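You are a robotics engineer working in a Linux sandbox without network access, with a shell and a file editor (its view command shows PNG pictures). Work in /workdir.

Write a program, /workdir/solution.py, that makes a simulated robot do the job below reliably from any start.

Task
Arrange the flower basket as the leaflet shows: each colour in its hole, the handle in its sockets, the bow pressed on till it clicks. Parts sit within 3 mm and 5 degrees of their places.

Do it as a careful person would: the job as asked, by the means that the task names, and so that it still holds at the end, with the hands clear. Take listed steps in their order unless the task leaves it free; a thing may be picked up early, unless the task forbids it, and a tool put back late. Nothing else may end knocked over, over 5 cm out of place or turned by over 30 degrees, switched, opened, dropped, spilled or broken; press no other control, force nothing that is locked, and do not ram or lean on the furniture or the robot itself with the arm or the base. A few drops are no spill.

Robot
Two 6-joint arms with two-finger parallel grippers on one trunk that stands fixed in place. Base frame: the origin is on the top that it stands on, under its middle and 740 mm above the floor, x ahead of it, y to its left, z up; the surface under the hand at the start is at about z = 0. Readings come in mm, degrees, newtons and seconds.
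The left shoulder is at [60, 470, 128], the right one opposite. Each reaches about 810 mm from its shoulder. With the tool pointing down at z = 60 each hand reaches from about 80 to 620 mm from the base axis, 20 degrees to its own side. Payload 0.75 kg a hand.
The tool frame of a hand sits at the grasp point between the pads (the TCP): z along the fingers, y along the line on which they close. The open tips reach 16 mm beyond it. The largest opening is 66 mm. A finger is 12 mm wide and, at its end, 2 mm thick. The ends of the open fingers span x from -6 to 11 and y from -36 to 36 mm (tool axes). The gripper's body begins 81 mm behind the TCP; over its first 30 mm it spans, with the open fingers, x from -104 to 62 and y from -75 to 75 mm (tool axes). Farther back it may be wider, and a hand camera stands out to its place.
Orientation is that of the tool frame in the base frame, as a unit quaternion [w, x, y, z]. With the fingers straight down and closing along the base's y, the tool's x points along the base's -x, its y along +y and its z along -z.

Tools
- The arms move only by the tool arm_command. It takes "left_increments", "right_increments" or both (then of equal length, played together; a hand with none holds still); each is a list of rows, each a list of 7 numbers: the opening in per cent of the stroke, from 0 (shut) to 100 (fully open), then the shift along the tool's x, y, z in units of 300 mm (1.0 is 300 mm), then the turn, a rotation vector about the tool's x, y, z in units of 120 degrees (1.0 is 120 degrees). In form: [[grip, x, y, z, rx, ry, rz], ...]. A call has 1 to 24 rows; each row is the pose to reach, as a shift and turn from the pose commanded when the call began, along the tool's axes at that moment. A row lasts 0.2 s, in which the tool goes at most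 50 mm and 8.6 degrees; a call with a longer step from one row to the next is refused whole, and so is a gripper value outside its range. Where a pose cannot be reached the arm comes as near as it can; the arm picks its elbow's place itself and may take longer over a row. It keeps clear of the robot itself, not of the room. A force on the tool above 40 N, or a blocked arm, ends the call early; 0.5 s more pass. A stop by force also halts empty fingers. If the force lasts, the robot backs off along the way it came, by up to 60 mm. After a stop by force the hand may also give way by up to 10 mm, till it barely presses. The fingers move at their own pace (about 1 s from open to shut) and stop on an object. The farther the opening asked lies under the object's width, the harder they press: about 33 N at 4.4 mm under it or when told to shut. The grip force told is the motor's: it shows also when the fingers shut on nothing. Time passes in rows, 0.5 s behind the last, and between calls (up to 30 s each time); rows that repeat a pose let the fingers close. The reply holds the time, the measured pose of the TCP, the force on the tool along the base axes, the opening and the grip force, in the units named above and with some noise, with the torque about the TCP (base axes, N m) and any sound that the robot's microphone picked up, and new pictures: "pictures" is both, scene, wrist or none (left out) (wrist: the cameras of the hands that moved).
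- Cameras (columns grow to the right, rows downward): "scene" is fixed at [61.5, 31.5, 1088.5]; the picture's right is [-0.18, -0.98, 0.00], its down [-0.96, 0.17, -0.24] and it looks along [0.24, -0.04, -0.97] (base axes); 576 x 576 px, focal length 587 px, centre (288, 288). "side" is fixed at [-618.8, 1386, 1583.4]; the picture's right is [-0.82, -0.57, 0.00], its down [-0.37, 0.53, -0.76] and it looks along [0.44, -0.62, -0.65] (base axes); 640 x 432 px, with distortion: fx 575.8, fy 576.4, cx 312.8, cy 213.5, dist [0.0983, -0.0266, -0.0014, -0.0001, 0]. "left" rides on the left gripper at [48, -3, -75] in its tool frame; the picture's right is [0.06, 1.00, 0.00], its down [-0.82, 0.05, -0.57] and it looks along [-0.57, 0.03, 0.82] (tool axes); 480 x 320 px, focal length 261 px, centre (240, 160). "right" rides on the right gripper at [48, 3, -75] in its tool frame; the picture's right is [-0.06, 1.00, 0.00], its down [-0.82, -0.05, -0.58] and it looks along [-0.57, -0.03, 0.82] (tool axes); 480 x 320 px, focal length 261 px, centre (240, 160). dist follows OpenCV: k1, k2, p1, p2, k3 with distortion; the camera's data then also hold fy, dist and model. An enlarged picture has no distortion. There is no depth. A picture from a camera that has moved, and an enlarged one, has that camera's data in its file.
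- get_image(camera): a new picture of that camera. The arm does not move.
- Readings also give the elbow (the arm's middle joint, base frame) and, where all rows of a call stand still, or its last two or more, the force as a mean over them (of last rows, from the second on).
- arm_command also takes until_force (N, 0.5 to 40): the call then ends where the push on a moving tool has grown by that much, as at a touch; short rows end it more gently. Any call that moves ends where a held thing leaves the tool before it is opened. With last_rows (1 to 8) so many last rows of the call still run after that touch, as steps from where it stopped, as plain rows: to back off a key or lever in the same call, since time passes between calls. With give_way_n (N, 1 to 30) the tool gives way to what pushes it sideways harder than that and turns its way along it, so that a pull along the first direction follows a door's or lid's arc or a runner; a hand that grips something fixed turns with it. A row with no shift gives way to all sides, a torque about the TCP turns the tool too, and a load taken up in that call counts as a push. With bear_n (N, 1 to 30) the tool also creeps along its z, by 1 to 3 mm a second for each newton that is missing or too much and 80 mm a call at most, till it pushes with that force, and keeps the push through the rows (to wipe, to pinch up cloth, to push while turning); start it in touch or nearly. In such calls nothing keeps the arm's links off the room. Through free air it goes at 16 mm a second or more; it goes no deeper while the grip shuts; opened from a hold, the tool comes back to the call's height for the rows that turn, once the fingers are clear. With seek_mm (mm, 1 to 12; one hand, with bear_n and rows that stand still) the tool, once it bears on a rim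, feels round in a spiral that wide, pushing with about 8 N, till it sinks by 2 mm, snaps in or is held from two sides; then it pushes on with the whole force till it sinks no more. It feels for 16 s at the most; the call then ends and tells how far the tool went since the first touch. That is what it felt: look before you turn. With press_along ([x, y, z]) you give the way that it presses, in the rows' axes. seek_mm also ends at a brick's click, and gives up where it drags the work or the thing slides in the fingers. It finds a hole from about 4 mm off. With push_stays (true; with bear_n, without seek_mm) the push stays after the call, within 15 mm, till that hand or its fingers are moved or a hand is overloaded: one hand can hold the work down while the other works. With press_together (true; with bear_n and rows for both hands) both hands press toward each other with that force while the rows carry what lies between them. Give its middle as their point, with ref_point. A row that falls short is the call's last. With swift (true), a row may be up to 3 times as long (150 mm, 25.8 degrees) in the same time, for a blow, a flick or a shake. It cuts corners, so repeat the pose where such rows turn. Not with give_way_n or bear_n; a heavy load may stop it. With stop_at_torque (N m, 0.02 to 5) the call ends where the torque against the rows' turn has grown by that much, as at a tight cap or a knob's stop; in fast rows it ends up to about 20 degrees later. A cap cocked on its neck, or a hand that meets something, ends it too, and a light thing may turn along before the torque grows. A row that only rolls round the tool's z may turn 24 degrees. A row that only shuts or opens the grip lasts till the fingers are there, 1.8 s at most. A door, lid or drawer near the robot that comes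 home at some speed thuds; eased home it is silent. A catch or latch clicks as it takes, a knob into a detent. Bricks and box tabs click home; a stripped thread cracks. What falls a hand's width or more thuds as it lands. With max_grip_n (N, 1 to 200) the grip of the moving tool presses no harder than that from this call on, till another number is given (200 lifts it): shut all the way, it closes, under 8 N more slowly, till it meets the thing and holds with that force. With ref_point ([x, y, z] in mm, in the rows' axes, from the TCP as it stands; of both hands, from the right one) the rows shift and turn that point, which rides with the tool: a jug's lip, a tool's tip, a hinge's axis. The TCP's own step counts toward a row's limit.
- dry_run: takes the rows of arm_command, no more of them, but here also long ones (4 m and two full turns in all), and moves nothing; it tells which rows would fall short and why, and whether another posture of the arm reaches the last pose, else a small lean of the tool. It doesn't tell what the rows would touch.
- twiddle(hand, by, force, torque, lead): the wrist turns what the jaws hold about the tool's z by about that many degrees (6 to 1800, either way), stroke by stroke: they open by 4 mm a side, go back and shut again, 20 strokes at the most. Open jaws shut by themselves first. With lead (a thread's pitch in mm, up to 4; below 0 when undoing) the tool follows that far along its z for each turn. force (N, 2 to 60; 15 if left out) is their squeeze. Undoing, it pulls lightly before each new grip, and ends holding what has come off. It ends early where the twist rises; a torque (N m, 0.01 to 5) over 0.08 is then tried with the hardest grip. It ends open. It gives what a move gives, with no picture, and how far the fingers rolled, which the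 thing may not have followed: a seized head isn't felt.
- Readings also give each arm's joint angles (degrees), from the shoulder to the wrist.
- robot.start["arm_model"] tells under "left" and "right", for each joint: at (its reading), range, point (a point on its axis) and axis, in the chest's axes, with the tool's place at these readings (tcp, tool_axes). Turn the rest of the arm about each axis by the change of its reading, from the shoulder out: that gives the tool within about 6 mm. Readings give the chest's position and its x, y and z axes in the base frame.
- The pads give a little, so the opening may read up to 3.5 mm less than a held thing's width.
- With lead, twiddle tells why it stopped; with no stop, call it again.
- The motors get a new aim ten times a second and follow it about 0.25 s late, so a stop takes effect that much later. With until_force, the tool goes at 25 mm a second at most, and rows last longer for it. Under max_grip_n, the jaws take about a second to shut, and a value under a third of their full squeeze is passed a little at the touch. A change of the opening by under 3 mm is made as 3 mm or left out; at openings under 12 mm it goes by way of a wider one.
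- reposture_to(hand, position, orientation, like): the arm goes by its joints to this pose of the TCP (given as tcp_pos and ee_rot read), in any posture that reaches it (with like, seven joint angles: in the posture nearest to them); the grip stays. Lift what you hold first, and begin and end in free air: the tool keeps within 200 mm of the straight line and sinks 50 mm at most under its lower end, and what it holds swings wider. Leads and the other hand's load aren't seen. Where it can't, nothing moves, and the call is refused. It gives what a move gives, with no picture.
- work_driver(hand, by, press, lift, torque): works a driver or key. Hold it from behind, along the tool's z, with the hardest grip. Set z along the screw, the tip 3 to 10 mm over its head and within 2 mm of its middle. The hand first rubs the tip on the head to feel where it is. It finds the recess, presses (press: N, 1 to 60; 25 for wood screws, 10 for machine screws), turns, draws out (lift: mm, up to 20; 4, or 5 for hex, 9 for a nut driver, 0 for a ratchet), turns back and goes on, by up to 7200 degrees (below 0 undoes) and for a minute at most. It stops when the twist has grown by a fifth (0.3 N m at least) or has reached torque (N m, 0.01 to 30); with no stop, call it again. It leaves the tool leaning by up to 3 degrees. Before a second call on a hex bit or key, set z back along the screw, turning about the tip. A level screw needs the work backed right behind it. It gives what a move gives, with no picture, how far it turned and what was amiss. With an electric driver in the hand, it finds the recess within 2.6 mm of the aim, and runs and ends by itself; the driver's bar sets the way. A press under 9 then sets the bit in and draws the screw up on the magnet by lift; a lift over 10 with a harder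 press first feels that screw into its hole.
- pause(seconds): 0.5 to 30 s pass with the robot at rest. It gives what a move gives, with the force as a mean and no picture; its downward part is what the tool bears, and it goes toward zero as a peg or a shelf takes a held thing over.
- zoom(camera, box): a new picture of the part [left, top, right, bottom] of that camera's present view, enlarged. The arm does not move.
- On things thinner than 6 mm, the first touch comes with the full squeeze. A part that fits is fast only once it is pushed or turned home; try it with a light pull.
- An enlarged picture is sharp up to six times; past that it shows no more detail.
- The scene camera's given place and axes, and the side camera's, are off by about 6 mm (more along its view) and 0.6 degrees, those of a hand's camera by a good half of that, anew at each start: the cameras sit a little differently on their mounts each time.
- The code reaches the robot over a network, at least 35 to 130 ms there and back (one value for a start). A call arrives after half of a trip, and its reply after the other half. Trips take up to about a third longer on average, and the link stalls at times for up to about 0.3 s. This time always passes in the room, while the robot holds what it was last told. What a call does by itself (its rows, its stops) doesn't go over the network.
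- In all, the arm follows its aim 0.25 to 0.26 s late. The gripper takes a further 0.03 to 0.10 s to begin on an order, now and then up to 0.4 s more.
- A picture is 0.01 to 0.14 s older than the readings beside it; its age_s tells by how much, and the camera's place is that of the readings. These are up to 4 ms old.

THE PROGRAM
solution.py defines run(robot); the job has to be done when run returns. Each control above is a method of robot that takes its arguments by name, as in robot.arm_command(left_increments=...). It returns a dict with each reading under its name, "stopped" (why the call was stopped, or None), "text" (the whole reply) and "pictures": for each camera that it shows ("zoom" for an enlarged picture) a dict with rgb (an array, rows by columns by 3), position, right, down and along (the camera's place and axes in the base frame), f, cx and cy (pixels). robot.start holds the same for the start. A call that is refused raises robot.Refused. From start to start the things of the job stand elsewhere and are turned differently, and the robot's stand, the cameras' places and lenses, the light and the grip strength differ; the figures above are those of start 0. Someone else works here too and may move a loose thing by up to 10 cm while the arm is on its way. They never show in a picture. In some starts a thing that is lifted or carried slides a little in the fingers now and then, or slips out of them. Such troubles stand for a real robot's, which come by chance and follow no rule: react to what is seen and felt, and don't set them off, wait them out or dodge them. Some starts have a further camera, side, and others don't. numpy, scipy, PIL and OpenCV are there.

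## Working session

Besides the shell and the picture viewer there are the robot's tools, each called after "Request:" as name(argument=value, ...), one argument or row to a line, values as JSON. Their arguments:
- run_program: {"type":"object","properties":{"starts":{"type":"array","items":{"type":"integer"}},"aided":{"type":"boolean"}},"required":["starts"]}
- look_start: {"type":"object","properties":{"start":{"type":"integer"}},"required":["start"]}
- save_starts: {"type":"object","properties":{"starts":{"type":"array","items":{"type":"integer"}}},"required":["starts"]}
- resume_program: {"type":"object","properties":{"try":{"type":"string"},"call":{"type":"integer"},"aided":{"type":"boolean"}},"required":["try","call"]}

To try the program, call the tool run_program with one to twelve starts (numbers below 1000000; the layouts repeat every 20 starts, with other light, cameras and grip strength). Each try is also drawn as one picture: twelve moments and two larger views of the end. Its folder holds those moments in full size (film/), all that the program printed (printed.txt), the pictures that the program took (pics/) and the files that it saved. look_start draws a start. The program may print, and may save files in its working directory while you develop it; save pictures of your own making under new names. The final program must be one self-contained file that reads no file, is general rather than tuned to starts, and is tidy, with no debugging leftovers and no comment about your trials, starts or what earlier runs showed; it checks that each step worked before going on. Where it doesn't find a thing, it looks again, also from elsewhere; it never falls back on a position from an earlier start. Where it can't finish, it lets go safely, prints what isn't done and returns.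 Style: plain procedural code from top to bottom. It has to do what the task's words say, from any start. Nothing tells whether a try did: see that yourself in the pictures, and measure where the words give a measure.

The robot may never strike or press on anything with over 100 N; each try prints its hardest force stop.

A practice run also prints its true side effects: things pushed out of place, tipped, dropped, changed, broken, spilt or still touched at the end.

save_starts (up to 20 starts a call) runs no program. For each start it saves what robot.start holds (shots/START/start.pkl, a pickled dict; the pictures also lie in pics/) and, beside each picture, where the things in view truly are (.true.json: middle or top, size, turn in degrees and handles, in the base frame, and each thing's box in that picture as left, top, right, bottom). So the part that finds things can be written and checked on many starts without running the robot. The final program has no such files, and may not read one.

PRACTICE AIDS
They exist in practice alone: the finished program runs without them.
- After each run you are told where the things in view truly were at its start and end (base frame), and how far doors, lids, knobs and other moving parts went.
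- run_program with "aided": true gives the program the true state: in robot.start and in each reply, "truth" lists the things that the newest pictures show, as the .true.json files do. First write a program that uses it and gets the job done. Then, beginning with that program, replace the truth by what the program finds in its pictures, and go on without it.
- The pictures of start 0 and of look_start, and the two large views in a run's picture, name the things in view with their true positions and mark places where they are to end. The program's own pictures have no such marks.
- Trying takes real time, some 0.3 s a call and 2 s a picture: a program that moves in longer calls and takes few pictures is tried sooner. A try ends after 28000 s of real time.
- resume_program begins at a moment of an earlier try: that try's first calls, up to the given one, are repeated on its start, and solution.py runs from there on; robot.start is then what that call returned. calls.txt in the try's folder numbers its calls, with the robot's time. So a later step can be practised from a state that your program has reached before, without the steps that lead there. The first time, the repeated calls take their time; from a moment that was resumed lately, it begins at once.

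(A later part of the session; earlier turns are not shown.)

```bash
cd /workdir && cat src/p4_seeing.py; sed -n '95,112p' src/p3_camera.py
```

```text
# ---------------------------------------------------------------- seeing the parts

# Each colour as a direction in the plane of tints, its spread in degrees and its least strength.
COLOURS = {'red': (-21, 6, 0.6), 'yellow': (21, 4, 0.6), 'blue': (163, 11, 0.25), 'pink': (-50, 12, 0.09),
           'purple': (-114, 11, 0.2), 'green': (73, 10, 0.25), 'orange': (8, 4, 0.9), 'stem': (73, 10, 0.22),
           'block': (108, 11, 0.17), 'liner': (39, 9, 0.25), 'handle': (12, 7, 0.22), 'bow': (-32, 7, 0.4)}


def colour_image(cam, colour):
    """The picture, with a fourth channel that tells how much each pixel is of this colour."""
    images = cam.setdefault('images', {})
    if colour not in images:
        smooth = cv2.GaussianBlur(cam['rgb'].astype(np.float32), (0, 0), 0.8)
        tint = tints(smooth) - STATE['neutral'][cam['name']]
        light = smooth.max(-1)
        if colour == 'white':
            share = np.exp(-(tint[..., 0] / 0.17) ** 2 - (tint[..., 1] / 0.07) ** 2) * np.clip(light / 60 - 1, 0, 1)
        else:
            hue, spread, least = COLOURS[colour]
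            along, across = np.moveaxis(tint @ about(2, hue)[:2, :2], -1, 0)
            width = np.hypot(0.045, along * np.radians(spread))
            share = np.exp(-(across / width) ** 4 / 16) * np.clip(2 * along / least - 1, 0, 1) * np.clip(light / 14 - 1, 0, 1)
        images[colour] = np.dstack([smooth + 0.5, 255 * share * (finger_mask(cam) == 0)]).astype(np.uint8)
    return images[colour]


def colours_at(cam, colour, uv):
    return sample(colour_image(cam, colour), uv) * np.float32([1, 1, 1, 1 / 255])


def silhouette(points, eye):
    """Where outline points appear from the eye, their outward normals, and which of them count."""
    points = np.asarray(points)
    sight = unit(points[:, :3] - eye[..., None, :])
    across = np.cross(points[:, 3:6], sight)
    normals = unit(across)
    facing = (normals * points[:, 7:]).sum(-1) >= 0.6 * norm(points[:, 7:]) * norm(np.cross(sight, points[:, 7:]))
    return points[:, :3] + points[:, 6:7] * normals, normals, facing & (norm(across) > 0.12)


def edge_strength(inside, just_inside, just_outside, outside):
    return inside[..., 3] * (1 - 0.7 * outside[..., 3]) * norm(just_inside[..., :3] - just_outside[..., :3])


def behind_head(points, eye):
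    sight = unit(eye[..., None, :] - points)
    return norm(points + sight * np.maximum(-(points * sight).sum(-1, keepdims=True), 0)) < 10.5


def match(name, views, p, R, width=2.0, parts=2):
    """How well the pictures show the thing, or the first parts of its outline, at each of these poses: from 0 to 1."""
    if len(p) > 3000:
        return np.r_[match(name, views, p[:3000], R[:3000], width, parts), match(name, views, p[3000:], R[3000:], width, parts)]
    scores = []
    for colour, _, points in SHAPE[name]['outline'][:parts]:
        found, sought = np.zeros(len(p)), np.zeros(len(p))
        for cam in views:
            some = in_picture(cam, project(cam, p), -60) | (name not in HOLES and len(views) < 4)
            if not some.any():
                continue
            eyes = np.einsum('nij,ni->nj', R[some], cam['p'] - p[some])
            P, N, counts = silhouette(points, eyes)
            uv = project(cam, p[some, None] + np.stack([P - width * N, P + width * N]) @ np.swapaxes(R[some], 1, 2))
            inside, outside = colours_at(cam, colour, uv)
            counts &= in_picture(cam, uv[0]) & (sample(finger_mask(cam), uv[0]) == 0)
            if colour == 'stem':
                sunk = (R[some, 2, 2:] > 0.95) & (p[some, 2:] + P[..., 2] < 38 + 25 * (abs(p[some, 1:2]) < 100))
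                counts &= ~behind_head(P, eyes) & ~sunk
            found[some] += (np.minimum(edge_strength(inside, inside, outside, outside) / 30, 1) * counts).sum(1)
            sought[some] += counts.sum(1)
        scores.append(found / (sought + 0.3 * len(points)) + 0.02)
    return scores[0] ** 0.65 * scores[-1] ** 0.35


def edge_offsets(cam, colour, P, N, reach):
    """How far along its normal each outline point finds an edge of this colour, and how surely."""
    pixel = np.median(norm(P - cam['p'])) / cam['f']
    step = max(pixel / 2, reach / 16)
    near, far = max(1, round(1.2 * pixel / step)), max(2, round(max(2.2 * pixel, 0.7) / step))
    count = int(np.ceil(max(reach, 1.5 * pixel) / step)) + 1
    offsets = np.arange(-count - far, count + far + 1) * step
    profile = colours_at(cam, colour, project(cam, P[:, None] + offsets[:, None] * N[:, None]))
    parts = [profile[:, far + k:len(offsets) - far + k] for k in (-far, -near, near, far)]
    offsets = offsets[far:-far]
    strength = edge_strength(*parts)
    contrast = norm(parts[1][..., :3] - parts[2][..., :3])
    peaks = (contrast[:, 1:-1] >= contrast[:, :-2]) & (contrast[:, 1:-1] >= contrast[:, 2:])
    best = 1 + (strength[:, 1:-1] * peaks * np.exp(-(offsets[1:-1] / (count * step)) ** 2)).argmax(1)
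    each = np.arange(len(P))
    a, b, c = contrast[each, best - 1], contrast[each, best], contrast[each, best + 1]
    shift = np.clip((c - a) / np.maximum(2 * (2 * b - a - c), 1e-3), -0.5, 0.5)
    return offsets[best] + shift * step, np.minimum(strength[each, best] / 10, 1) * peaks[each, best - 1], pixel


def unhidden(name, cam, p, R):
    """The outline's parts, with only the points that this camera can see."""
    solids = obstacles(but=[name]) + [solid for arm in ARMS if arm != cam['name'] for solid in arm_solids(arm, cam['arms'][arm])]
    if name == 'basket':
        solids += placed(SHAPE[name]['solids'][:-1], p, R)
    parts = []
    for colour, rough, points in SHAPE[name]['outline']:
        P, _, counts = silhouette(points, (cam['p'] - p) @ R)
        if colour == 'stem':
            counts &= ~behind_head(P, (cam['p'] - p) @ R)
        P = p + P @ R.T
        uv = project(cam, P)
        seen = counts & in_picture(cam, uv, 3) & (sample(finger_mask(cam), uv) == 0)
        seen[seen] = in_sight(cam['p'], P[seen], solids) > 0
        parts.append((colour, rough, np.asarray(points)[seen]))
    return parts


def fit_outline(name, views, p, R, doubt, reaches=(3, 2, 1.2, 0.8, 0.8), axes=np.eye(3), start=None):
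    """Fits a thing, thought to be at this pose give or take doubt (mm, degrees), to its edges in the views.

    In each view the outline may be a little swollen or shrunk, and the camera a little out of place.
    Returns the pose, the share of its outline that each view confirms, and the pose's covariance.
    """
    both = np.kron(np.eye(2), axes)
    prior = both @ np.diag(1 / np.r_[doubt[:3], np.radians(doubt[3:])] ** 2) @ both.T
    p0, R0 = p, R
    p, R = start or (p, R)
    outlines = [unhidden(name, cam, p, R) for cam in views]
    swell = np.zeros((len(views), 2))
    for reach in reaches:
        H, g, shares = prior.copy(), prior @ np.r_[p0 - p, np.radians(turn_of(R0 @ R.T))], []
        for i, cam in enumerate(views):
            M, found = np.zeros((7, 7)), []
            for k, (colour, rough, points) in enumerate(outlines[i]):
                if len(points):
                    P, N, _ = silhouette(points, (cam['p'] - p) @ R)
                    P, N = P @ R.T, N @ R.T
                    offset, sure, pixel = edge_offsets(cam, colour, p + P + swell[i, k] * N, N, reach + 1.5 * rough)
                    error = np.hypot(0.4 * pixel, rough)
                    weight = sure / (1 + (offset / (1.5 * error + 0.7 * max(reach - 0.8, 0.2))) ** 2) ** 2 / (1.5 * error) ** 2
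                    rows = np.column_stack([N, np.cross(P, N), offset + swell[i, k], np.ones(len(P))])
                    S = rows.T * weight @ rows
                    swell[i, k] = np.clip(S[7, 6] / (S[7, 7] + 1 / 0.3 ** 2), -0.7, 0.7)
                    M += S[:7, :7] - np.outer(S[7, :7], S[7, :7]) / (S[7, 7] + 1 / 0.3 ** 2)
                    found += list(sure * (abs(offset) < 2 * error + 0.4))
            M -= M[:, :3] @ np.linalg.solve(M[:3, :3] + np.eye(3) / cam.get('doubt', 0.4) ** 2, M[:3])
            H, g = H + M[:6, :6], g + M[:6, 6]
            shares.append(np.sum(found) / max(len(found), 12))
        step = np.linalg.solve(H, g)
        p, R = p + step[:3], turn(np.degrees(step[3:])) @ R
    return p, R, np.array(shares), np.linalg.inv(H)


def floor_height(p):
    return BOARD_Z * np.all(abs(p[..., :2]) < BOARD_HALF, -1)


def spots_of(cam, colour, height, size):
    """Places, this high above the floor, round which the picture shows a patch of the colour."""
    xs, ys = np.arange(-380, 300, 3.0), np.arange(-540, 540, 3.0)
    P = np.stack([*np.meshgrid(xs, ys, indexing='ij'), np.zeros((len(xs), len(ys)))], -1)
    P[..., 2] = floor_height(P) + height
    uv = project(cam, P)
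    share = colours_at(cam, colour, uv)[..., 3] * in_picture(cam, uv)
    kernel = disk(size / 3).astype(np.float32)
    share = cv2.filter2D(share.astype(np.float32), -1, kernel / kernel.sum())
    P = P[(share > 0.35) & (share > 0.85 * cv2.dilate(share, disk(9)))]
    return P[clearance(P[:, None], 0.0, placed(SHAPE['leaflet']['solids'], *where('leaflet')), 5.0) > 0] if 'leaflet' in THING else P


def leading(scores, p, count, apart, each):
    """The best few of each of the best groups of places."""
    scores, chosen = scores.copy(), []
    for _ in range(count):
        if len(scores) and scores.max() > 0.1:
            alike = np.nonzero(norm(p - p[scores.argmax()]) < apart)[0]
            chosen += list(alike[np.argsort(-scores[alike])[:each]])
            scores[alike] = 0
    return np.array(chosen, int)


def crossed(places, turns):
    return np.repeat(places, len(turns), 0), np.tile(turns, (len(places), 1, 1))


def fitted(name):
    return name in THING and THING[name]['fitted']


def hole_mouths():
    block = [THING['block']['p'] + THING['block']['R'] @ [x, y, 0] for x, y in HOLES.values() if fitted('block')]
    return np.array(RACK_HOLES + block)


def likelihood(name, p, R):
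    """How likely a loose thing is to rest in each of these poses."""
    if name not in HOLES:
        return np.ones(len(p))
    tips = p - STEM[name] * R[..., 2]
    in_hole = (norm((tips + HOLE_DEPTH * R[..., 2])[:, None] - hole_mouths()).min(1) < 4) & (R[:, 2, 2] > 0.99)
    stems = p[:, None] - np.array([0.4, 0.6, 0.8, 0.97])[:, None] * STEM[name] * R[:, None, :, 2]
    solids = FLOOR + obstacles(but=[name])
    head, stem = clearance(p[:, None], 11.0, solids, 8.0), clearance(stems, 2.5, solids, 8.0)
    lying = np.exp(-((p[:, 2] - floor_height(p) - 11) / 3) ** 2 - ((tips[:, 2] - floor_height(tips) - 2.5) / 3.5) ** 2)
    leaning = np.exp(-(head / np.where(head < 0, 7, 12)) ** 2 - (stem / np.where(stem < 0, 7, 12)) ** 2)
    return np.where(in_hole, 1.0, 0.3 + 0.45 * leaning + 0.25 * lying * (np.minimum(head, stem) > -4))


def flower_guesses(name, views, first):
    """Poses in the holes, and with the head wherever the pictures show a ball of its colour."""
    heads = [np.zeros((0, 3))]
    for cam in views[:first]:
        spots = spots_of(cam, name, 11, 13)
        spots = spots[leading(match(name, [cam], *crossed(spots, np.eye(3)[None]), 2.5, 1), spots, 12 if name == 'white' else 4, 8, 2)]
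        sight = (cam['p'] - spots) / (cam['p'] - spots)[:, 2:]
        heads += [spots + rise * sight for rise in range(0, 130, 6)]
    heads = np.vstack(heads)
    scores = match(name, views, *crossed(heads, np.eye(3)[None]), 2.5, 1) * (1 + 0.15 * (heads[:, 2] < 19))
    ways = np.array(ball([0, 0, 0], 0, 900))[:, 3:6]
    lying = crossed(heads[leading(scores, heads, 8 if name == 'white' else 5, 9, 1)], tool_axes(ways, [0.6, 0.64, 0.48]))
    standing = crossed(hole_mouths() + (STEM[name] - HOLE_DEPTH) * Z, np.eye(3)[None])
    return np.vstack([lying[0], standing[0]]), np.vstack([lying[1], standing[1]])


def guesses(name, views, first):
    """Poses in which a thing may be. The first of the views suggest them."""
    if name in HOLES:
        return flower_guesses(name, views, first)
    if name == 'leaflet':
        places = np.array([[x, y, 0.0] for x in range(140, 240, 3) for y in range(-180, 181, 4)])
        return crossed(places, about(2, np.arange(-6, 6.1, 1.5)))
    if name == 'handle':
        R = about(1, np.arange(-9, 9.1, 0.5))
        return STAND + LEG * R[..., 2], R
    colour, height, size = {'block': ('block', 36, 44), 'basket': ('liner', LINER_Z - BOARD_Z, 56), 'bow': ('bow', 8, 7)}[name]
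    if name == 'basket' and fitted('block'):
        colour, size = 'block', 44
    found = []
    for cam in views[:first]:
        spots = spots_of(cam, colour, height, size) - 8 * Z * (name == 'bow')
        p, R = crossed(spots[::len(spots) // 800 + 1], about(2, np.arange(-90, 90, 4.0)))
        best = leading(match(name, [cam], p, R), p, 4, 15, 8)
        found.append((p[best], R[best]))
    return np.vstack([p for p, _ in found]), np.vstack([R for _, R in found])


def looseness(name):
    """How far, in millimetres and degrees, a thing that rests may lie from a guess."""
    kinds = {'leaflet': [3, 3, 0.1, 0.1, 0.1, 1], 'handle': [3, 1, 1, 0.5, 1.5, 0.5], 'basket': [3, 3, 0.1, 0.1, 0.1, 2],
             'block': [3, 3, 0.7, 1, 1, 3], 'bow': [3, 3, 2, 6, 6, 5]}
    return np.array(kinds.get(name, [2.5, 2.5, 2, 6, 6, 6]))


def climb(name, views, p, R, loose, prior, spreads=(0.8, 0.6, 0.4, 0.25)):
    """Betters the best of these poses by random steps. Returns the best score and its pose."""
    random = np.random.default_rng(0)
    scores = match(name, views, p, R, 2.5) * prior(p, R)
    for spread in spreads:
        top = np.repeat(np.r_[np.argsort(-scores)[:5], leading(scores, p, 4, 12, 1)], 50)
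        jitter = random.normal(0, spread, (len(top), 6)) * loose * (np.arange(len(top)) % 50 > 0)[:, None]
        p, R = p[top] + jitter[:, :3], turn(jitter[:, 3:]) @ R[top]
        scores = match(name, views, p, R, 1.4 + min(spread, 1.1)) * prior(p, R)
    k = scores.argmax()
    return scores[k], p[k], R[k]


def best_guess(name, views, first=None):
    """How well the pictures show a loose thing at best, and at which pose."""
    p, R = guesses(name, views, first)
    if name in THING:
        p, R = np.vstack([p, THING[name]['p']]), np.vstack([R, THING[name]['R'][None]])
    if not len(p):
        return 0.0, None, None
    return climb(name, views, p, R, looseness(name), lambda p, R: likelihood(name, p, R))


def on_anchor(cam, name):
    """The camera, shifted across its view till the thing stands where it is known to be."""
    p, R = where(name)
    seen, _, share, spread = fit_outline(name, [dict(cam, doubt=0.05)], p, R, [0.5, 0.5, 0.1, 0.01, 0.01, 0.01], (1.3, 1, 0.8, 0.8), cam['R'])
    if share[0] < 0.6 or norm(p - seen) > 1.5:
        return dict(cam, doubt=0.6)
    moved = dict(cam, p=cam['p'] + p - seen, doubt=np.clip(1.5 * np.sqrt(np.trace(spread[:3, :3])), 0.2, 0.6))
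    return dict(moved, tool=(cam['tool'][0] + p - seen, cam['tool'][1])) if 'tool' in cam else moved


def extent(name, p, R):
    """Points that span a thing."""
    spheres = as_spheres(SHAPE[name]['solids'])
    points = p + np.vstack([spheres[:, :3] + spheres[:, 3:] * way for way in (X, Y, Z, -X, -Y, -Z)]) @ R.T
    return points[ConvexHull(points).vertices]


    middle = np.clip((low + high) / 2, half, size - half)
    return zoom(name, np.r_[middle - half, middle + half])


# ---------------------------------------------------------------- calibration by the board's grid

def tints(rgb):
    """Warmth and greenness of each pixel, whatever its brightness."""
    r, g, b = np.moveaxis(np.log(np.asarray(rgb, np.float32) + 4), -1, 0)
    return np.stack([r - b, g - (r + b) / 2], -1)


def grid_points(cam, margin=30):
    """Pixels on the thin bright lines of the board, and their weights."""
    ground = on_level(cam, pixel_grid(cam), BOARD_Z)
    distance = norm(ground - cam['p'])
    inside = (abs(ground[..., 0]) < 135 + margin) & (abs(ground[..., 1]) < 385 + margin)
    inside &= 20 * cam['f'] * (cam['p'][2] - BOARD_Z) / distance ** 2 > 7
```

```bash
cd /workdir && cat src/p5_planning.py
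```

```text
# ---------------------------------------------------------------- planning

def grasp(place, R, width, opening, merit, final=True):
    """A way to hold a thing: its pose in the tool frame, the openings, and whether it can be fitted from there."""
    return {'p': np.array(place, float), 'R': R, 'width': width, 'opening': opening, 'merit': merit, 'final': final}


def slanted(pitch, skew=0.0):
    """The axes, in the tool frame, of a thing that hangs at this slant within the pads' plane and this skew out of it."""
    return about(1, pitch) @ about(0, 180.0 + skew)


def flower_grasps(name):
    seen = 18 if STEM[name] > 70 else 35
    grasps = [grasp([2.5, 0, 8], slanted(pitch), 21, 32, -abs(pitch - 20) / 30 - 2 * (not 0 <= pitch <= seen))
              for pitch in range(-55, 56, 5)]
    for pitch, skew in itertools.product(range(-120, 121, 10), (0, -15, 15, -30, 30, -42, 42)):
        if abs(pitch) > 40:
            grasps.append(grasp([2.5, 0, 8], slanted(pitch, skew), 21, 29, -1 - abs(skew) / 15, False))
        if abs(pitch) > 50 and not skew:
            R = slanted(pitch)
            grasps += [grasp([3, 0, 12.5] + 21 * R[:, 2], R, 9.5, 18, -5, False), grasp([3, 0, 13.5] + 34 * R[:, 2], R, 5, 15, -8, False)]
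    return grasps


def upright_grasps(held_at, depth, width, opening):
    """For a thing that is held across its x, at this point of it and this far along the fingers."""
    turns = [slanted(pitch) @ about(2, 90.0) for pitch in range(-45, 46, 5)]
    return [grasp([3, 0, depth] - R @ held_at, R, width, opening, -angle(-R[:, 2], Z) / 20) for R in turns]


GRASPS = {name: flower_grasps(name) for name in HOLES}
GRASPS.update(block=upright_grasps(-8 * Z, 10, 56, STROKE), handle=upright_grasps(0 * Z, 9, 11, 26),
              bow=upright_grasps(9 * Z, 10.5, 14, 28))
RISE = dict({name: 50.0 for name in HOLES}, block=50.0, handle=46.0, bow=30.0)


def same_poses(name, p, R):
    """All poses in which a thing looks as it does at these."""
    spins = about(2, np.arange(0, 360, 10.0) if name in HOLES else np.array([0, 180.0]))
    R = np.reshape(R, (-1, 1, 3, 3)) @ spins
    return np.repeat(np.reshape(p, (-1, 3)), len(spins), 0), R.reshape(-1, 3, 3)


def tool_for(hold, p, R):
    """The tool's pose when a thing, at this pose in the tool frame, has the pose p, R."""
    T = R @ hold[1].T
    return p - T @ hold[0], T


def way_out(T):
    """Upward, but within the plane between the pads."""
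    return unit(Z - T[..., 2:, 1] * T[..., 1])


def leeway(q):
    """Degrees to the nearest limit of the joints. The wrist bends less far toward the block on its back."""
    high = Q_HIGH - np.maximum(0, -25 * np.cos(np.radians(q[..., 5:]))) * [0, 0, 0, 0, 1, 0]
    return np.minimum(q - Q_LOW, high - q).min(-1)


def rate(arm, name, grip, p, R, rise, solids):
    """How well the hand gets at the thing, at each of these poses, with this grasp. Hopeless ones are -inf."""
    P, T = tool_for((grip['p'], grip['R']), p, R)
    q = joints_for(arm, P + np.array([0, 0.3, 0.6, 1])[:, None, None] * rise * way_out(T), T)
    room = leeway(q).min(0)
    good = np.nonzero((room > 2) & (abs(T[:, 2, 1]) < 0.65))[0]
    scores = np.full(len(P), -np.inf)
    if len(good):
        low = clearance(*arm_spheres(arm, q[0, good], grip['opening']), FLOOR)
        good = good[low > 1.2]
    if len(good):
        middles, radii = arm_spheres(arm, q[:, good].reshape(-1, 6), grip['opening'])
        radii = np.where(radii > 0, radii + 3, 0)
        gap = np.minimum(clearance(middles, radii, solids, 10.0), clearance(middles[:, radii > 0], radii[radii > 0], FLOOR, 10.0))
        gap = gap.reshape(4, -1).min(0)
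        lean = angle(T[good, :, 2], -Z)
        merit = grip['merit'] - 8 / (1 + gap.clip(0)) - 12 / room[good] - 12 * abs(T[good, 2, 1]) - (lean / 60) ** 4
        scores[good] = np.where(gap > 1, merit, -np.inf)
    return scores


def best_pose(arm, name, grip, p, R, rise, solids):
    """Of all the poses that look the same, the one that suits this grasp best, and its score."""
    p, R = same_poses(name, p, R)
    scores = rate(arm, name, grip, p, R, rise, solids)
    return scores.max(), p[scores.argmax()], R[scores.argmax()]


def surroundings(arm):
    """The solids that an arm, with what it holds, has to keep clear of."""
    return obstacles(but=(ARM[arm]['load'] or ())[:1]) + arm_solids(OTHER[arm], extra=8.0)


def gaps_along(arm, q, solids):
    """The gaps that the arm leaves to the solids and, at a third of their size, to the floor."""
    middles, radii = arm_spheres(arm, q, max(ARM[arm]['width'], ARM[arm]['opening']), ARM[arm]['load'])
    gaps = np.column_stack([clearance(middles, radii, solids), clearance(middles, radii, FLOOR, 90.0) / 3])
    return np.where(leeway(q)[:, None] > -3, gaps, -100)


def distance_moved(a, b):
    return (np.radians(abs(a - b)) * [520, 520, 420, 200, 260, 130]).sum(-1) * 0.7


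def stations(arm, ends, count):
    """Joint readings that a path may lead through: round its ends, and high up between them."""
    random = np.random.default_rng(count)
    p, R = true_chain(arm, ends[0] + random.uniform(0, 1, (count, 1)) * (ends[1] - ends[0]))[:2]
    nodes = [[park_joints(arm)], joints_for(arm, p + random.uniform([-120, -60, 30], [30, 60, 260], (count, 3)), R)]
    for end, other in (ends, ends[::-1]):
        p, R = true_chain(arm, end)[:2]
        shifts = unit(random.normal([0, 0, 0.8], 1, (count, 3))) * random.uniform(25, 220, (count, 1))
        shifts[:12] = np.kron([[30], [70], [140]], [Z, -R[:, 2], -X, unit(ARM[arm]['base'][0] - p) + Z])
        near = joints_for(arm, p + shifts, R)
        blend = random.uniform(0, 1, (count, 1)) * (random.uniform(size=(count, 6)) < 0.5)
        nodes += [near, near + blend * (other - near), near + blend * (park_joints(arm) - near)]
    return np.vstack(nodes)


def find_path(arm, goal, margin, count):
    """Waypoints for the joints that keep this margin from everything, as far as the path's two ends allow."""
    solids = surroundings(arm)
    ends = np.array([ARM[arm]['q'], goal])
    at_ends = np.minimum(gaps_along(arm, ends, solids), margin) - [1.5, 0.7]
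    nodes = stations(arm, ends, count)
    nodes = np.vstack([ends, nodes[(leeway(nodes) > 2) & (gaps_along(arm, nodes, solids).min(1) > margin)]])
    lengths = distance_moved(nodes[:, None], nodes) + 60
    tolls, cleared = np.zeros(len(nodes)), set()
    for _ in range(6 * count):
        way, before = [1], dijkstra(lengths + tolls, indices=0, return_predecessors=True)[1]
        while way[0] > 0:
            way.insert(0, before[way[0]])
        if way[0] < 0:
            break
        for a, b in sorted(set(zip(way, way[1:])) - cleared):
            q = np.linspace(nodes[a], nodes[b], int(lengths[a, b] / 14))
            needed = (at_ends + distance_moved(q[:, None], ends)[..., None] * [0.15, 0.06]).min(1).clip(max=margin)
            if np.any(gaps_along(arm, q, solids) < needed):
                lengths[a, b] = lengths[b, a] = np.inf
                tolls[[a, b]] += 60
                break
            cleared.add((a, b))
        else:
            return nodes[way[1:]]
    return None


def viewpoint(arm, points, solids, radius, along=None):
    """Joint readings from which the hand's camera sees the points, and this far round them, if it can along this line."""
    middle = points.mean(0)
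    random = np.random.default_rng(0)
    count = 8000
    reach = max(160.0, 2.0 * radius) + random.uniform(0, 1, count) ** 1.5 * 160
    dip, heading = random.uniform(15, 80, count), random.uniform(0, 360, count)
    R = about(2, heading) @ about(1, 90 + dip) @ about(2, random.normal(-90, 45, count)) @ about(0, -9.0)
    eyes = middle - reach[:, None] * (R @ about(0, 9.0))[..., 2]
    q = joints_for(arm, *tool_for(ARM[arm]['mount'], eyes, R))
    merit = -reach / 100 - 10 / leeway(q).clip(1) - distance_moved(q, ARM[arm]['q']) / 1500
    if along is None:
        merit -= abs(dip - 45) / 25 + 6 * (0.7 - np.sin(np.radians(angle(eyes - middle, STATE['scene']['p'] - middle)))).clip(0)
    else:
        merit -= abs(dip - 35) / 20 + 3 * (about(2, heading)[..., 1] @ along) ** 2
    order = np.argsort(-merit)
    order = order[leeway(q[order]) > 4]
    for first in range(0, len(order), 60):
        some = order[first:first + 60]
        for point in points:
            some = some[in_sight(eyes[some], point, solids) > 1.5] if len(some) else some
        if len(some):
            some = some[(gaps_along(arm, q[some], surroundings(arm)) > [20, 13]).all(1)]
        if len(some):
            return q[some[0]]
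    return None


def goal_of(name):
    """Where a part belongs, going by the part that takes it."""
    if name in HOLES:
        p, R = where('block')
        return p + R @ [*HOLES[name], STEM[name] - HOLE_DEPTH], R
    p, R = where('handle' if name == 'bow' else 'basket')
    return p + R[:, 2] * {'block': BLOCK_RISE, 'handle': LEG, 'bow': STUD_FOOT}[name], R


def levelled(name, R):
    """The same pose of a flower, spun about its stem till its y is level."""
    if name not in HOLES or R[2, 2] > 0.95:
        return R
    return tool_axes(R[:, 2], np.cross(Z, R[:, 2]))


def fitting_grasps(name):
    """The arms and grasps with which a part can be put in its place, and their scores there."""
    solids = obstacles(but=[name])
    found = [(best_pose(arm, name, grip, *goal_of(name), RISE[name], solids)[0], arm, grip)
             for arm in ARMS for grip in GRASPS[name] if grip['final']]
    return [entry for entry in found if entry[0] > -np.inf]


def lift_of(name, R):
    """How far a part is lifted straight up from where it rests."""
    return 25.0 if name in HOLES and R[2, 2] < 0.9 else RISE[name]


def free_poses(name, height, R):
    """Poses of a part on the board, at this height and turned from R about the upright, that are clear of all else."""
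    spots = np.array([[x, s * y, height] for s in (1, -1) for x in (-115, -80, -45, -10, 20) for y in (0, 70, 130, 180, 230, 290, 350)])
    p, R = crossed(spots, about(2, np.arange(0, 360, 30.0)) @ R)
    spheres = as_spheres(SHAPE[name]['solids'])
    middles = p[:, None] + spheres[:, :3] @ np.swapaxes(R, 1, 2)
    free = clearance(middles, spheres[:, 3], obstacles(but=[name])) > 24
    free &= np.all(abs(middles[..., :2]) < np.subtract(BOARD_HALF, 14), (1, 2))
    return p[free], R[free]


def resting_places(name, fitting):
    """Free poses on the board from which a part can be picked up and fitted, and how well."""
    lying = about(1, np.degrees(np.arccos(9.5 / STEM[name]))) if name in HOLES else np.eye(3)
    p, R = free_poses(name, BOARD_Z + {'block': 36, 'bow': 0}.get(name, 11), lying)
    p, R = np.repeat(p, 2, 0), (R[:, None] @ about(2, np.array([0, 180.0]))).reshape(-1, 3, 3)
    solids = obstacles(but=[name])
    scores = np.full(len(p), -30.0)
    for score, arm, grip in sorted(fitting, key=lambda entry: -entry[0])[:24]:
        scores = np.maximum(scores, rate(arm, name, grip, p, R, lift_of(name, lying), solids) + score - grip['merit'])
    scores = np.repeat(scores.reshape(-1, 2).max(1), 2) - norm(p - where(name)[0]) / 400
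    best = np.argsort(-scores)[:160]
    return p[best], R[best], scores[best]


def best_rest(arm, name, grip, places):
    """Of these places, the one that is best for letting a part go from this grasp, just above the board, and its score."""
    p, R, later = places
    if name in HOLES and abs(grip['R'][1, 2]) > 0.1:
        p, R, later = *same_poses(name, p[:60], R[:60]), np.repeat(later[:60], 36)
    elif name in HOLES:
        R = R @ tool_axes(grip['R'][:, 2], Y).T @ grip['R']
    solids = obstacles(but=[name])
    for drop in (1, 3, 6):
        scores = rate(arm, name, grip, p + drop * Z, R, 25.0, solids) + later - grip['merit'] - drop / 2
        if len(p) and scores.max() > -np.inf:
            return scores.max(), p[scores.argmax()] + drop * Z, R[scores.argmax()]
    return -np.inf, None, None


def plan_pick(name, ignoring=()):
    """The best arm, grasp and pose for picking a part up, and whether it can be fitted straight away. None if there is no way."""
    p, R = where(name)
    R = levelled(name, R)
    solids = obstacles(but=[name, *ignoring])
    fitting = fitting_grasps(name)
    plans = []
    for score, arm, grip in fitting:
        here, *at = best_pose(arm, name, grip, p, R, lift_of(name, R), solids)
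        plans.append((score + here - grip['merit'], arm, grip, at, True))
    if max([plan[0] for plan in plans], default=-np.inf) < -9 and name != 'handle':
        picks = [(*best_pose(arm, name, grip, p, R, lift_of(name, R), solids), arm, grip) for arm in ARMS for grip in GRASPS[name]]
        picks = sorted([pick for pick in picks if pick[0] > -np.inf], key=lambda pick: -pick[0])
        places = resting_places(name, fitting) if picks else None
        for here, p1, R1, arm, grip in picks[:12]:
            plans.append((here + best_rest(arm, name, grip, places)[0] - 2, arm, grip, (p1, R1), False))
    return max([plan for plan in plans if plan[0] > -np.inf], key=lambda plan: plan[0], default=None)
```

```bash
cd /workdir && cat src/p6_skills.py src/dev_hooks.py main.py e10.py
```

```text
# ---------------------------------------------------------------- getting about

def travel(arm, goal):
    """Takes the arm to these joint readings round all obstacles."""
    if ARM[arm]['aim_lost']:
        reset_aim(arm)
    for margin, count in ((16, 25), (15, 50), (9, 80), (4, 120)):
        path = find_path(arm, goal, margin, count)
        if path is not None:
            solids = surroundings(arm)
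            note('travel', arm, margin, len(path))
            return sweep(arm, path, lambda q: (gaps_along(arm, q, solids) * [1, 3]).min(1))
        if norm(goal - park_joints(arm)) > 1 and not ARM[OTHER[arm]]['load']:
            park(OTHER[arm])
    raise Trouble('the ' + arm + ' arm found no free way')


def park(arm):
    if abs(ARM[arm]['q'] - park_joints(arm)).max() > 4:
        travel(arm, park_joints(arm))


def watch(arm, name, points, radius, along=None):
    """Takes an empty hand to where its camera sees these points of a thing. True if there is such a place."""
    q = viewpoint(arm, points, obstacles(but=[name]) + arm_solids(OTHER[arm]), radius, along)
    if q is not None:
        ARM[arm]['opening'] = STROKE
        travel(arm, q)
        look_by_hand(arm)
    return q is not None


# ---------------------------------------------------------------- finding

ORDER = ['block', *HOLES, 'handle', 'bow']


def overview():
    """Pictures of the work top, taken by the hands from high up."""
    pictures = []
    for arm in ARMS:
        for x, y, z, heading, lean in FURTHER_VIEWS:
            q = joints_for(arm, np.array([x, SIDE[arm] * y, z]), pointing(SIDE[arm] * heading, lean))
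            if gaps_along(arm, q[None], surroundings(arm)).min() > 18:
                travel(arm, q)
                pictures.append(look_by_hand(arm))
        park(arm)
    return pictures


def relocate(name, p, R):
    """Notes a thing's new pose. What is fitted into the basket goes along with it."""
    p0, R0 = where(name)
    spin = turn(turn_of(R @ R0.T))
    whole = name in ('basket', 'block') and fitted(name)
    for thing in [THING[other] for other in THING if fitted(other)] if whole else [THING[name]]:
        thing.update(p=p + spin @ (thing['p'] - p0), R=spin @ thing['R'])


def find(name, tiles, pictures):
    """Searches the scene camera's pictures and those of the hands for a thing."""
    score, p, R = best_guess(name, tiles + pictures, len(tiles))
    if score < 0.45:
        score, p, R = best_guess(name, tiles + pictures)
    note('find', name, score, p, R is not None and R[:, 2])
    if score < 0.25:
        THING.pop(name, None)
    elif name == 'basket' and name in THING:
        relocate(name, p, as_held(name, R, THING[name]['R']))
    elif not (fitted(name) and norm(p - THING[name]['p']) < 4):
        THING[name] = {'p': p, 'R': R, 'views': [], 'fitted': name == 'basket'}


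def look_round(pictures=None):
    """Checks that all things are where they were, and searches for those that are not."""
    for arm in ARMS:
        park(arm)
    if 'leaflet' not in THING:
        find('leaflet', [look_closely('scene', [[x, y, 0] for x in (130, 280) for y in (-330, 330)], 0)], [])
    tiles = [look_closely('scene', corners_of([x, y, 10], [150, 185, 0]), 0) for x in (-180, 100) for y in (-335, 0, 335)]

    def shown(name):
        return match(name, tiles, THING[name]['p'][None], THING[name]['R'][None], 2.5)[0]

    for name in ['basket', *ORDER]:
        if not holder(name) and (name not in THING or shown(name) < 0.55 * THING[name].get('shown', 0.5)):
            note('missing', name, name in THING and (shown(name), THING[name].get('shown')))
            pictures = pictures or overview()
            find(name, tiles, pictures)
        if name in THING:
            THING[name]['shown'] = shown(name)


def refit(name, views, older=()):
    """Fits a resting thing to new pictures and to those that showed it there before."""
    thing = THING[name]
    every = [*views, *older]
    loose = looseness(name)
    score, p, R = climb(name, every, thing['p'][None], thing['R'][None], loose, lambda p, R: likelihood(name, p, R), (1.2, 0.8, 0.5, 0.3))
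    p, R, shares, cov = fit_outline(name, every, p, as_held(name, R, thing['R']), 0.6 * loose, (2, 1.5, 1, 0.8, 0.8))
    note('refit', name, 'score', score, 'shares', shares, 'p', p, 'z', R[:, 2], 'moved', p - thing['p'], angle(R[:, 2], thing['R'][:, 2]))
    if shares[:len(views)].max() < 0.45 or score < 0.2:
        del THING[name]
        raise Trouble('the ' + name + ' is not where it was')
    relocate(name, p, R)
    thing['views'] = every[:4]


def inspect(name):
    """Looks at a resting thing from near by, with the scene camera as a second eye."""
    p, R = where(name)
    points = extent(name, p, R)
    middle = np.array([p, (p + points.mean(0)) / 2 if name == 'handle' else p - 0.5 * STEM.get(name, 0) * R[:, 2]])
    for arm in sorted(ARMS, key=lambda arm: norm(ARM[arm]['base'][0] - p)):
        older = [look_closely('scene', points, 25)]
        if watch(arm, name, middle, norm(points - middle.mean(0)).max()):
            return refit(name, [look_closely(arm, points, 15)], older)
    refit(name, older)


# ---------------------------------------------------------------- picking up

def holder(name):
    return next((arm for arm in ARMS if ARM[arm]['load'] and ARM[arm]['load'][0] == name), None)


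def hold(arm, name, p, R):
    """Notes that the arm holds a part, which has this pose now."""
    tool, T = pose(arm)
    ARM[arm]['load'] = (name, (p - tool) @ T, T.T @ R)


def present_grasp(arm):
    state = ARM[arm]
    return grasp(*state['load'][1:], state['width'], min(state['width'] + 10, STROKE), 0)


def as_held(name, R, like):
    """Of the poses that look the same as R, the one nearest to like."""
    if name in HOLES:
        return swing(like[:, 2], R[:, 2]) @ like
    return R @ about(2, 180.0 * (R[:, 1] @ like[:, 1] < 0))


def pick(name, arm, grip, at):
    """Picks a part up with this grasp."""
    state, thing = ARM[arm], THING[name]
    park(OTHER[arm])
    P, T = tool_for((grip['p'], grip['R']), *at)
    way, rise = way_out(T), lift_of(name, at[1])
    set_opening(arm, grip['opening'])
    travel(arm, joints_for(arm, P + (rise + 8) * way, T))
    line(arm, P + rise * way, T, 4.0)
    look_by_hand(arm)
    refit(name, [look_closely(arm, extent(name, *at), 12)], thing['views'])
    at = thing['p'], as_held(name, thing['R'], at[1])
    P, T = tool_for((grip['p'], grip['R']), *at)
    state['way_back'] = P + rise * way, T
    if rise > 30:
        line(arm, P + 26 * way, T, 6.0)
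    home_in(arm, P, T, np.array([[3, 0, 12.0]]), way, 4.0, 0.9)
    set_opening(arm, 0, max_grip_n=10 if name in HOLES else 25)
    note('width', state['width'])
    if not -5 < state['width'] - grip['width'] < 4 or state['width'] < 1.2:
        set_opening(arm, grip['opening'])
        del THING[name]
        raise Trouble('the fingers missed the ' + name)
    state['held_width'] = state['width']
    hold(arm, name, *at)
    thing['views'] = []
    line(arm, pose(arm)[0] + 0.45 * rise * way, T, 3.0, False)
    line(arm, P + rise * way, T, 8.0)
    state['way_back'] = None
    check_load(arm, [look_closely(arm, extent(name, *where(name)), 15)])


def check_load(arm, views):
    """Fits what the arm holds to the pictures."""
    name, place, axes = ARM[arm]['load']
    p0, R0 = where(name)
    T = pose(arm)[1]

    def prior(p, R):
        return np.exp(-0.05 * norm((p - p0) @ T / [5, 1.5, 5]) ** 2 - 0.05 * norm(turn_of(R @ R0.T) @ T / [8, 15, 8]) ** 2)

    score, p, R = climb(name, views, p0[None], R0[None], np.array([2, 2, 2, 4, 4, 4]), prior, (1.5, 1.0, 0.5, 0.3))
    p, R, shares, cov = fit_outline(name, views, p0, R0, [3, 1, 3, 5, 8, 5], (2, 1.5, 1, 0.8, 0.8), T, (p, as_held(name, R, R0)))
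    hold(arm, name, p, R)
    note('load', name, 'score', score, 'shares', shares, 'in hand', ARM[arm]['load'][1], 'change', ARM[arm]['load'][1] - place, turn_of(ARM[arm]['load'][2] @ axes.T))
    return shares.max() > 0.45


def let_go(arm, rise):
    """Opens the fingers and draws the hand up."""
    state = ARM[arm]
    name, opening = state['load'][0], present_grasp(arm)['opening']
    THING[name] = dict(zip('pR', where(name)), views=[], fitted=False)
    state['load'] = None
    set_opening(arm, opening)
    tool, T = pose(arm)
    line(arm, tool + 0.4 * rise * way_out(T), T, 4.0)
    line(arm, tool + rise * way_out(T), T, 8.0)
    state['way_back'] = None


def lay_down(arm):
    """Sets the held part down on the board, where it can be picked up well."""
    name = ARM[arm]['load'][0]
    score, p, R = best_rest(arm, name, present_grasp(arm), resting_places(name, fitting_grasps(name)))
    if p is None:
        middles, radii = arm_spheres(arm, ARM[arm]['q'], present_grasp(arm)['opening'], ARM[arm]['load'])
        p, R = free_poses(name, BOARD_Z + where(name)[0][2] - (middles[0, :, 2] - radii).min(), where(name)[1])
        score, p, R = best_rest(arm, name, present_grasp(arm), (p, R, -norm(p - where(name)[0]) / 100))
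    note('lay', name, score, p)
    if p is None:
        raise Trouble('there is no place to lay the ' + name + ' down')
    P, T = tool_for(ARM[arm]['load'][1:], p, R)
    travel(arm, joints_for(arm, P + 28 * Z, T))
    line(arm, P + 10 * Z, T, 6.0)
    home_in(arm, P, T, np.array([[3, 0, 12.0]]), Z, 3.5)
    let_go(arm, 28)
    inspect(name)


def fetch(name):
    """Picks a part up so that it can be fitted. Returns the arm."""
    arm = holder(name)
    if arm and best_pose(arm, name, present_grasp(arm), *goal_of(name), RISE[name], obstacles(but=[name]))[0] > -np.inf and ARM[arm]['ready']:
        return arm
    lay_down(arm) if arm else inspect(name)
    for _ in range(3):
        plan = plan_pick(name)
        if plan is None:
            raise Trouble('the hands cannot get at the ' + name)
        score, arm, grip, at, ARM[plan[1]]['ready'] = plan
        note('plan', name, score, arm, grip['p'], grip['R'][:, 2], plan[4])
        pick(name, arm, grip, at)
        if ARM[arm]['ready']:
            return arm
        lay_down(arm)
    raise Trouble('the ' + name + ' could not be taken so that it fits')


# ---------------------------------------------------------------- fitting

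DEPTH = dict({name: HOLE_DEPTH for name in HOLES}, block=36 - BLOCK_RISE, handle=PIN, bow=STUD_TOP - STUD_FOOT)
ANCHOR = dict({name: 'block' for name in HOLES}, block='basket', handle='basket', bow='handle')
ENDS = dict({name: np.array([-STEM[name] * Z]) for name in HOLES}, block=np.array([[0, -65, -36.0], [0, 65, -36]]),
            handle=np.array([[0, -SPAN, -LEG - PIN], [0, SPAN, -LEG - PIN]]), bow=np.zeros((1, 3)))


def above(arm, height):
    """The tool's pose that holds its part this high above its place."""
    name = ARM[arm]['load'][0]
    p, R = goal_of(name)
    return tool_for(ARM[arm]['load'][1:], p + height * R[:, 2], as_held(name, R, where(name)[1]))


def miss_of(name):
    """How far the part's ends lie beside and above their places."""
    p, R = where(name)
    goal, axes = goal_of(name)
    return (p + ENDS[name] @ R.T - goal - ENDS[name] @ as_held(name, axes, R).T) @ axes


def close_ups(name, eyes):
    """Enlarged pictures of a part and of where it goes in."""
    goal, axes = goal_of(name)
    mouths = goal + (ENDS[name] + DEPTH[name] * Z) @ axes.T
    if name == 'handle':
        return [look_closely(eye, [mouth - 5 * Z, mouth + 45 * Z], 22) for eye in eyes for mouth in mouths]
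    return [look_closely(eye, np.vstack([extent(name, *where(name)), mouths]), 16) for eye in eyes]


def measure(arm, eyes):
    """Measures the held part against the part that takes it. Returns its miss."""
    name = ARM[arm]['load'][0]
    anchor = ANCHOR[name]
    views = close_ups(name, eyes)
    doubt = [1, 0.5, 0.3, 0.1, 0.3, 0.1] if anchor == 'handle' else [0.4, 0.4, 0.2 * (anchor == 'block') + 0.01, 0.01, 0.01, 0.3]
    p, R, shares, _ = fit_outline(anchor, views, *where(anchor), doubt)
    note('anchor', anchor, shares, p - where(anchor)[0], turn_of(R @ where(anchor)[1].T))
    if shares.max() < 0.4:
        THING[anchor]['shown'] = np.inf
        raise Trouble('the ' + anchor + ' is not where it was')
    relocate(anchor, p, R)
    anchored = [on_anchor(cam, anchor) for cam in views]
    note('shifts', *[(a['p'] - b['p']).round(1) for a, b in zip(anchored, views)], np.array([a['doubt'] for a in anchored]))
    if not check_load(arm, anchored):
        ARM[arm]['ready'] = False
        raise Trouble('the ' + name + ' is not seen in the fingers')
    note('miss', miss_of(name).ravel())
    return miss_of(name)


def lower(arm, height, step, within=None):
    name, place, axes = ARM[arm]['load']
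    home_in(arm, *above(arm, height), place + ENDS[name] @ axes.T, Z, step, within)


def lead_in(arm):
    """Carries the held part to its place, lines it up by sight and lowers its ends in. Returns the cameras that watch it."""
    state = ARM[arm]
    name, depth = state['load'][0], DEPTH[state['load'][0]]
    score, p, R = best_pose(arm, name, present_grasp(arm), *goal_of(name), RISE[name], obstacles(but=[name]))
    note('bring', name, score)
    if score == -np.inf:
        raise Trouble('the ' + name + ' cannot be fitted as it is held')
    travel(arm, joints_for(arm, *tool_for(state['load'][1:], p + RISE[name] * Z, R)))
    look_by_hand(arm)
    state['way_back'] = pose(arm)
    line(arm, *above(arm, depth + 13), 4.0)
    goal, axes = goal_of(name)
    mouths = goal + (ENDS[name] + depth * Z) @ axes.T
    points = mouths + 9 * Z + np.array([[0, 22, 8], [0, -22, 8]]) @ axes.T if name == 'bow' else np.vstack([mouths + Z, mouths + 10 * Z])
    watched = watch(OTHER[arm], name, points, norm(points - points.mean(0)).max() + 20, unit(pose(arm)[1][:, 1] * [1, 1, 0]))
    eyes = ['scene', arm] + [OTHER[arm]] * watched
    checkpoint(name + '_over')
    for attempt in range(6):
        measure(arm, eyes)
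        if rate(arm, name, present_grasp(arm), goal[None], as_held(name, axes, where(name)[1])[None], depth, obstacles(but=[name]))[0] == -np.inf:
            state['ready'] = state['ready'] and attempt == 0
            raise Trouble('the ' + name + ' has shifted in the fingers')
        lower(arm, depth + 4, 2.5, 0.9)
        if norm(measure(arm, eyes)[:, :2]).max() < 1.8:
            lower(arm, depth - 7, 2.0)
            if measure(arm, eyes)[:, 2].max() < depth - 3.5:
                return eyes
        line(arm, *above(arm, depth + 18), 3.0, False)
        line(arm, *above(arm, depth + 12), 3.0)
    raise Trouble('the ' + name + ' did not go in')


def put_in(arm):
    """Fits the held part and checks how it sits."""
    name = ARM[arm]['load'][0]
    eyes = lead_in(arm)
    checkpoint(name + '_in')
    lower(arm, 2.0 if name in HOLES else -1.0, 3.5)
    note('down', miss_of(name).ravel(), ARM[arm]['force'], ARM[arm]['sound'])
    if name in ('handle', 'bow'):
        set_opening(arm, 0, max_grip_n=200)
        for _ in range(7):
            load = ARM[arm]['load']
            nudge(arm, load[1] + ENDS[name] @ load[2].T, np.tile(-3 * Z, (len(ENDS[name]), 1)), np.zeros(3))
            note('press', miss_of(name).ravel(), ARM[arm]['force'], ARM[arm]['width'], ARM[arm]['sound'])
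            if miss_of(name)[:, 2].max() < -3 or ARM[arm]['force'][2] > 30:
                break
        measure(arm, eyes)
        line(arm, *pose(arm), 3.0, False)
    let_go(arm, 40)
    confirm(name, eyes)


def confirm(name, eyes):
    """Checks by sight that a part sits in its place."""
    goal, axes = goal_of(name)
    refit(name, [on_anchor(cam, ANCHOR[name]) for cam in close_ups(name, eyes)])
    p, R = where(name)
    note('seated', name, p - goal, turn_of(as_held(name, R, axes) @ axes.T))
    if norm((p - goal)[:2]) > 4.5 or abs(p - goal)[2] > 2.2:
        raise Trouble('the ' + name + ' does not sit in its place')
    THING[name].update(p=goal if name in HOLES else p, R=axes if name in HOLES else as_held(name, R, axes), fitted=True, shown=0)


def recover():
    """Draws the hands back into free air."""
    for arm in ARMS:
        way_back, ARM[arm]['way_back'] = ARM[arm]['way_back'], None
        if way_back:
            tool, T = pose(arm)
            line(arm, tool + max(way_back[0][2] - tool[2], 0) * way_out(T), T, 4.0, False)


def arrange():
    """Fits all parts in the leaflet's order. Returns those that are not in their places."""
    troubles = dict.fromkeys(ORDER, 0)
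    while True:
        name = None
        try:
            recover()
            if not any(ARM[arm]['load'] for arm in ARMS):
                look_round()
            name = next((name for name in ORDER if not fitted(name)), None)
            if name is None:
                return []
            checkpoint(name)
            if name not in THING or 'basket' not in THING:
                raise Trouble('the ' + name + ' was not found')
            if name == 'block' and not holder(name):
                inspect('basket')
            put_in(fetch(name))
        except (Trouble, STATE['robot'].Refused) as trouble:
            note('TROUBLE', trouble)
            name = name or next((name for name in ORDER if not fitted(name)), ORDER[-1])
            troubles[name] += 1
            if troubles[name] > 4:
                print('Giving up:', trouble)
                return [name for name in ORDER if not fitted(name)]
import pickle, time, os, traceback
DEV = {'n': 0, 'log': [], 'pic': 0, 't0': time.time(), 'time': 0}
np.set_printoptions(precision=2, suppress=True, linewidth=200)
_call = call
def call(name, **kw):
    r = _call(name, **kw)
    DEV['n'] += 1
    DEV['time'] = r.get('time_s') or DEV['time']
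    DEV['last'] = r
    if r.get('truth'): DEV['truth'] = r['truth']
    if r.get('stopped'): note('STOPPED', r['stopped'])
    extra = [l for l in r['text'].splitlines() if not l.startswith(('time_s', 'left_', 'right_', 'chest', 'pictures', 'truth', 'taken', 'head pan')) and 'joints allow' not in l]
    if extra and name != 'zoom': note('text:', ' | '.join(extra)[:400])
    return r
_with_picture = with_picture
def with_picture(name, picture):
    cam = _with_picture(name, picture)
    os.makedirs('cams', exist_ok=True)
    DEV['pic'] = cam['id'] = DEV['n']
    ok, buf = cv2.imencode('.png', cam['rgb'][..., ::-1], [cv2.IMWRITE_PNG_COMPRESSION, 1])
    pickle.dump(dict(cam, rgb=buf, tag=DEV.get('tag', '')), open('cams/%04d.pkl' % DEV['n'], 'wb'))
    return cam
def note(*a):
    print('[%d %.0fs]' % (DEV['n'], DEV['time']), *[np.round(x, 2) if isinstance(x, (float, np.ndarray)) else x for x in a], file=open('log.txt', 'a'))
def checkpoint(name):
    note('CHECKPOINT', name, 'real %.0fs' % (time.time() - DEV['t0']))
    pickle.dump(({k: v for k, v in STATE.items() if k != 'robot'}, ARM, THING, DEV['n']), open('ck_%s.pkl' % name, 'wb'))
def restore(robot, path):
    s, a, t, n = pickle.load(open('/workdir/' + path, 'rb'))
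    STATE.update(s); ARM.update(a); THING.update(t); DEV['n'] = n; STATE['robot'] = robot
_fit_outline = fit_outline
def fit_outline(name, views, *a, **k):
    r = _fit_outline(name, views, *a, **k)
    if os.path.isdir('cams'):
        os.makedirs('fits', exist_ok=True)
        for cam in views:
            if cam.get('id', 0) > DEV['n'] - 4:
                f = 'fits/%04d.pkl' % cam['id']
                old = pickle.load(open(f, 'rb')) if os.path.exists(f) else []
                pickle.dump(old + [(name, r[0], r[1], cam['p'])], open(f, 'wb'))
    return r
_send = send
def send(arm, aims, **o):
    a0, q0 = ARM[arm]['aim'].copy(), ARM[arm]['q'].copy()
    r = _send(arm, aims, **o)
    with open('moves.pkl', 'ab') as f: pickle.dump(dict(arm=arm, n=DEV['n'], a0=a0, q0=q0, aims=np.array(aims), q=ARM[arm]['q'].copy(), force=ARM[arm]['force'], tag=DEV.get('tag', '')), f)
    return r


def run(robot):
    start_arms(robot)
    clear_the_view()
    calibrate_scene()
    pictures = []
    for arm in ARMS:
        pictures += calibrate_arm(arm)
        sweep(arm, [park_joints(arm)])
    look_round(pictures)
    print('Not done:', arrange())


def run(robot):
    start_arms(robot)
    clear_the_view()
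    calibrate_scene()
    pictures = []
    for arm in ARMS:
        pictures += calibrate_arm(arm)
        sweep(arm, [park_joints(arm)])
    look_round(pictures)
    ORDER[:] = ['block', 'handle', 'bow']
    print('Not done:', arrange())
```

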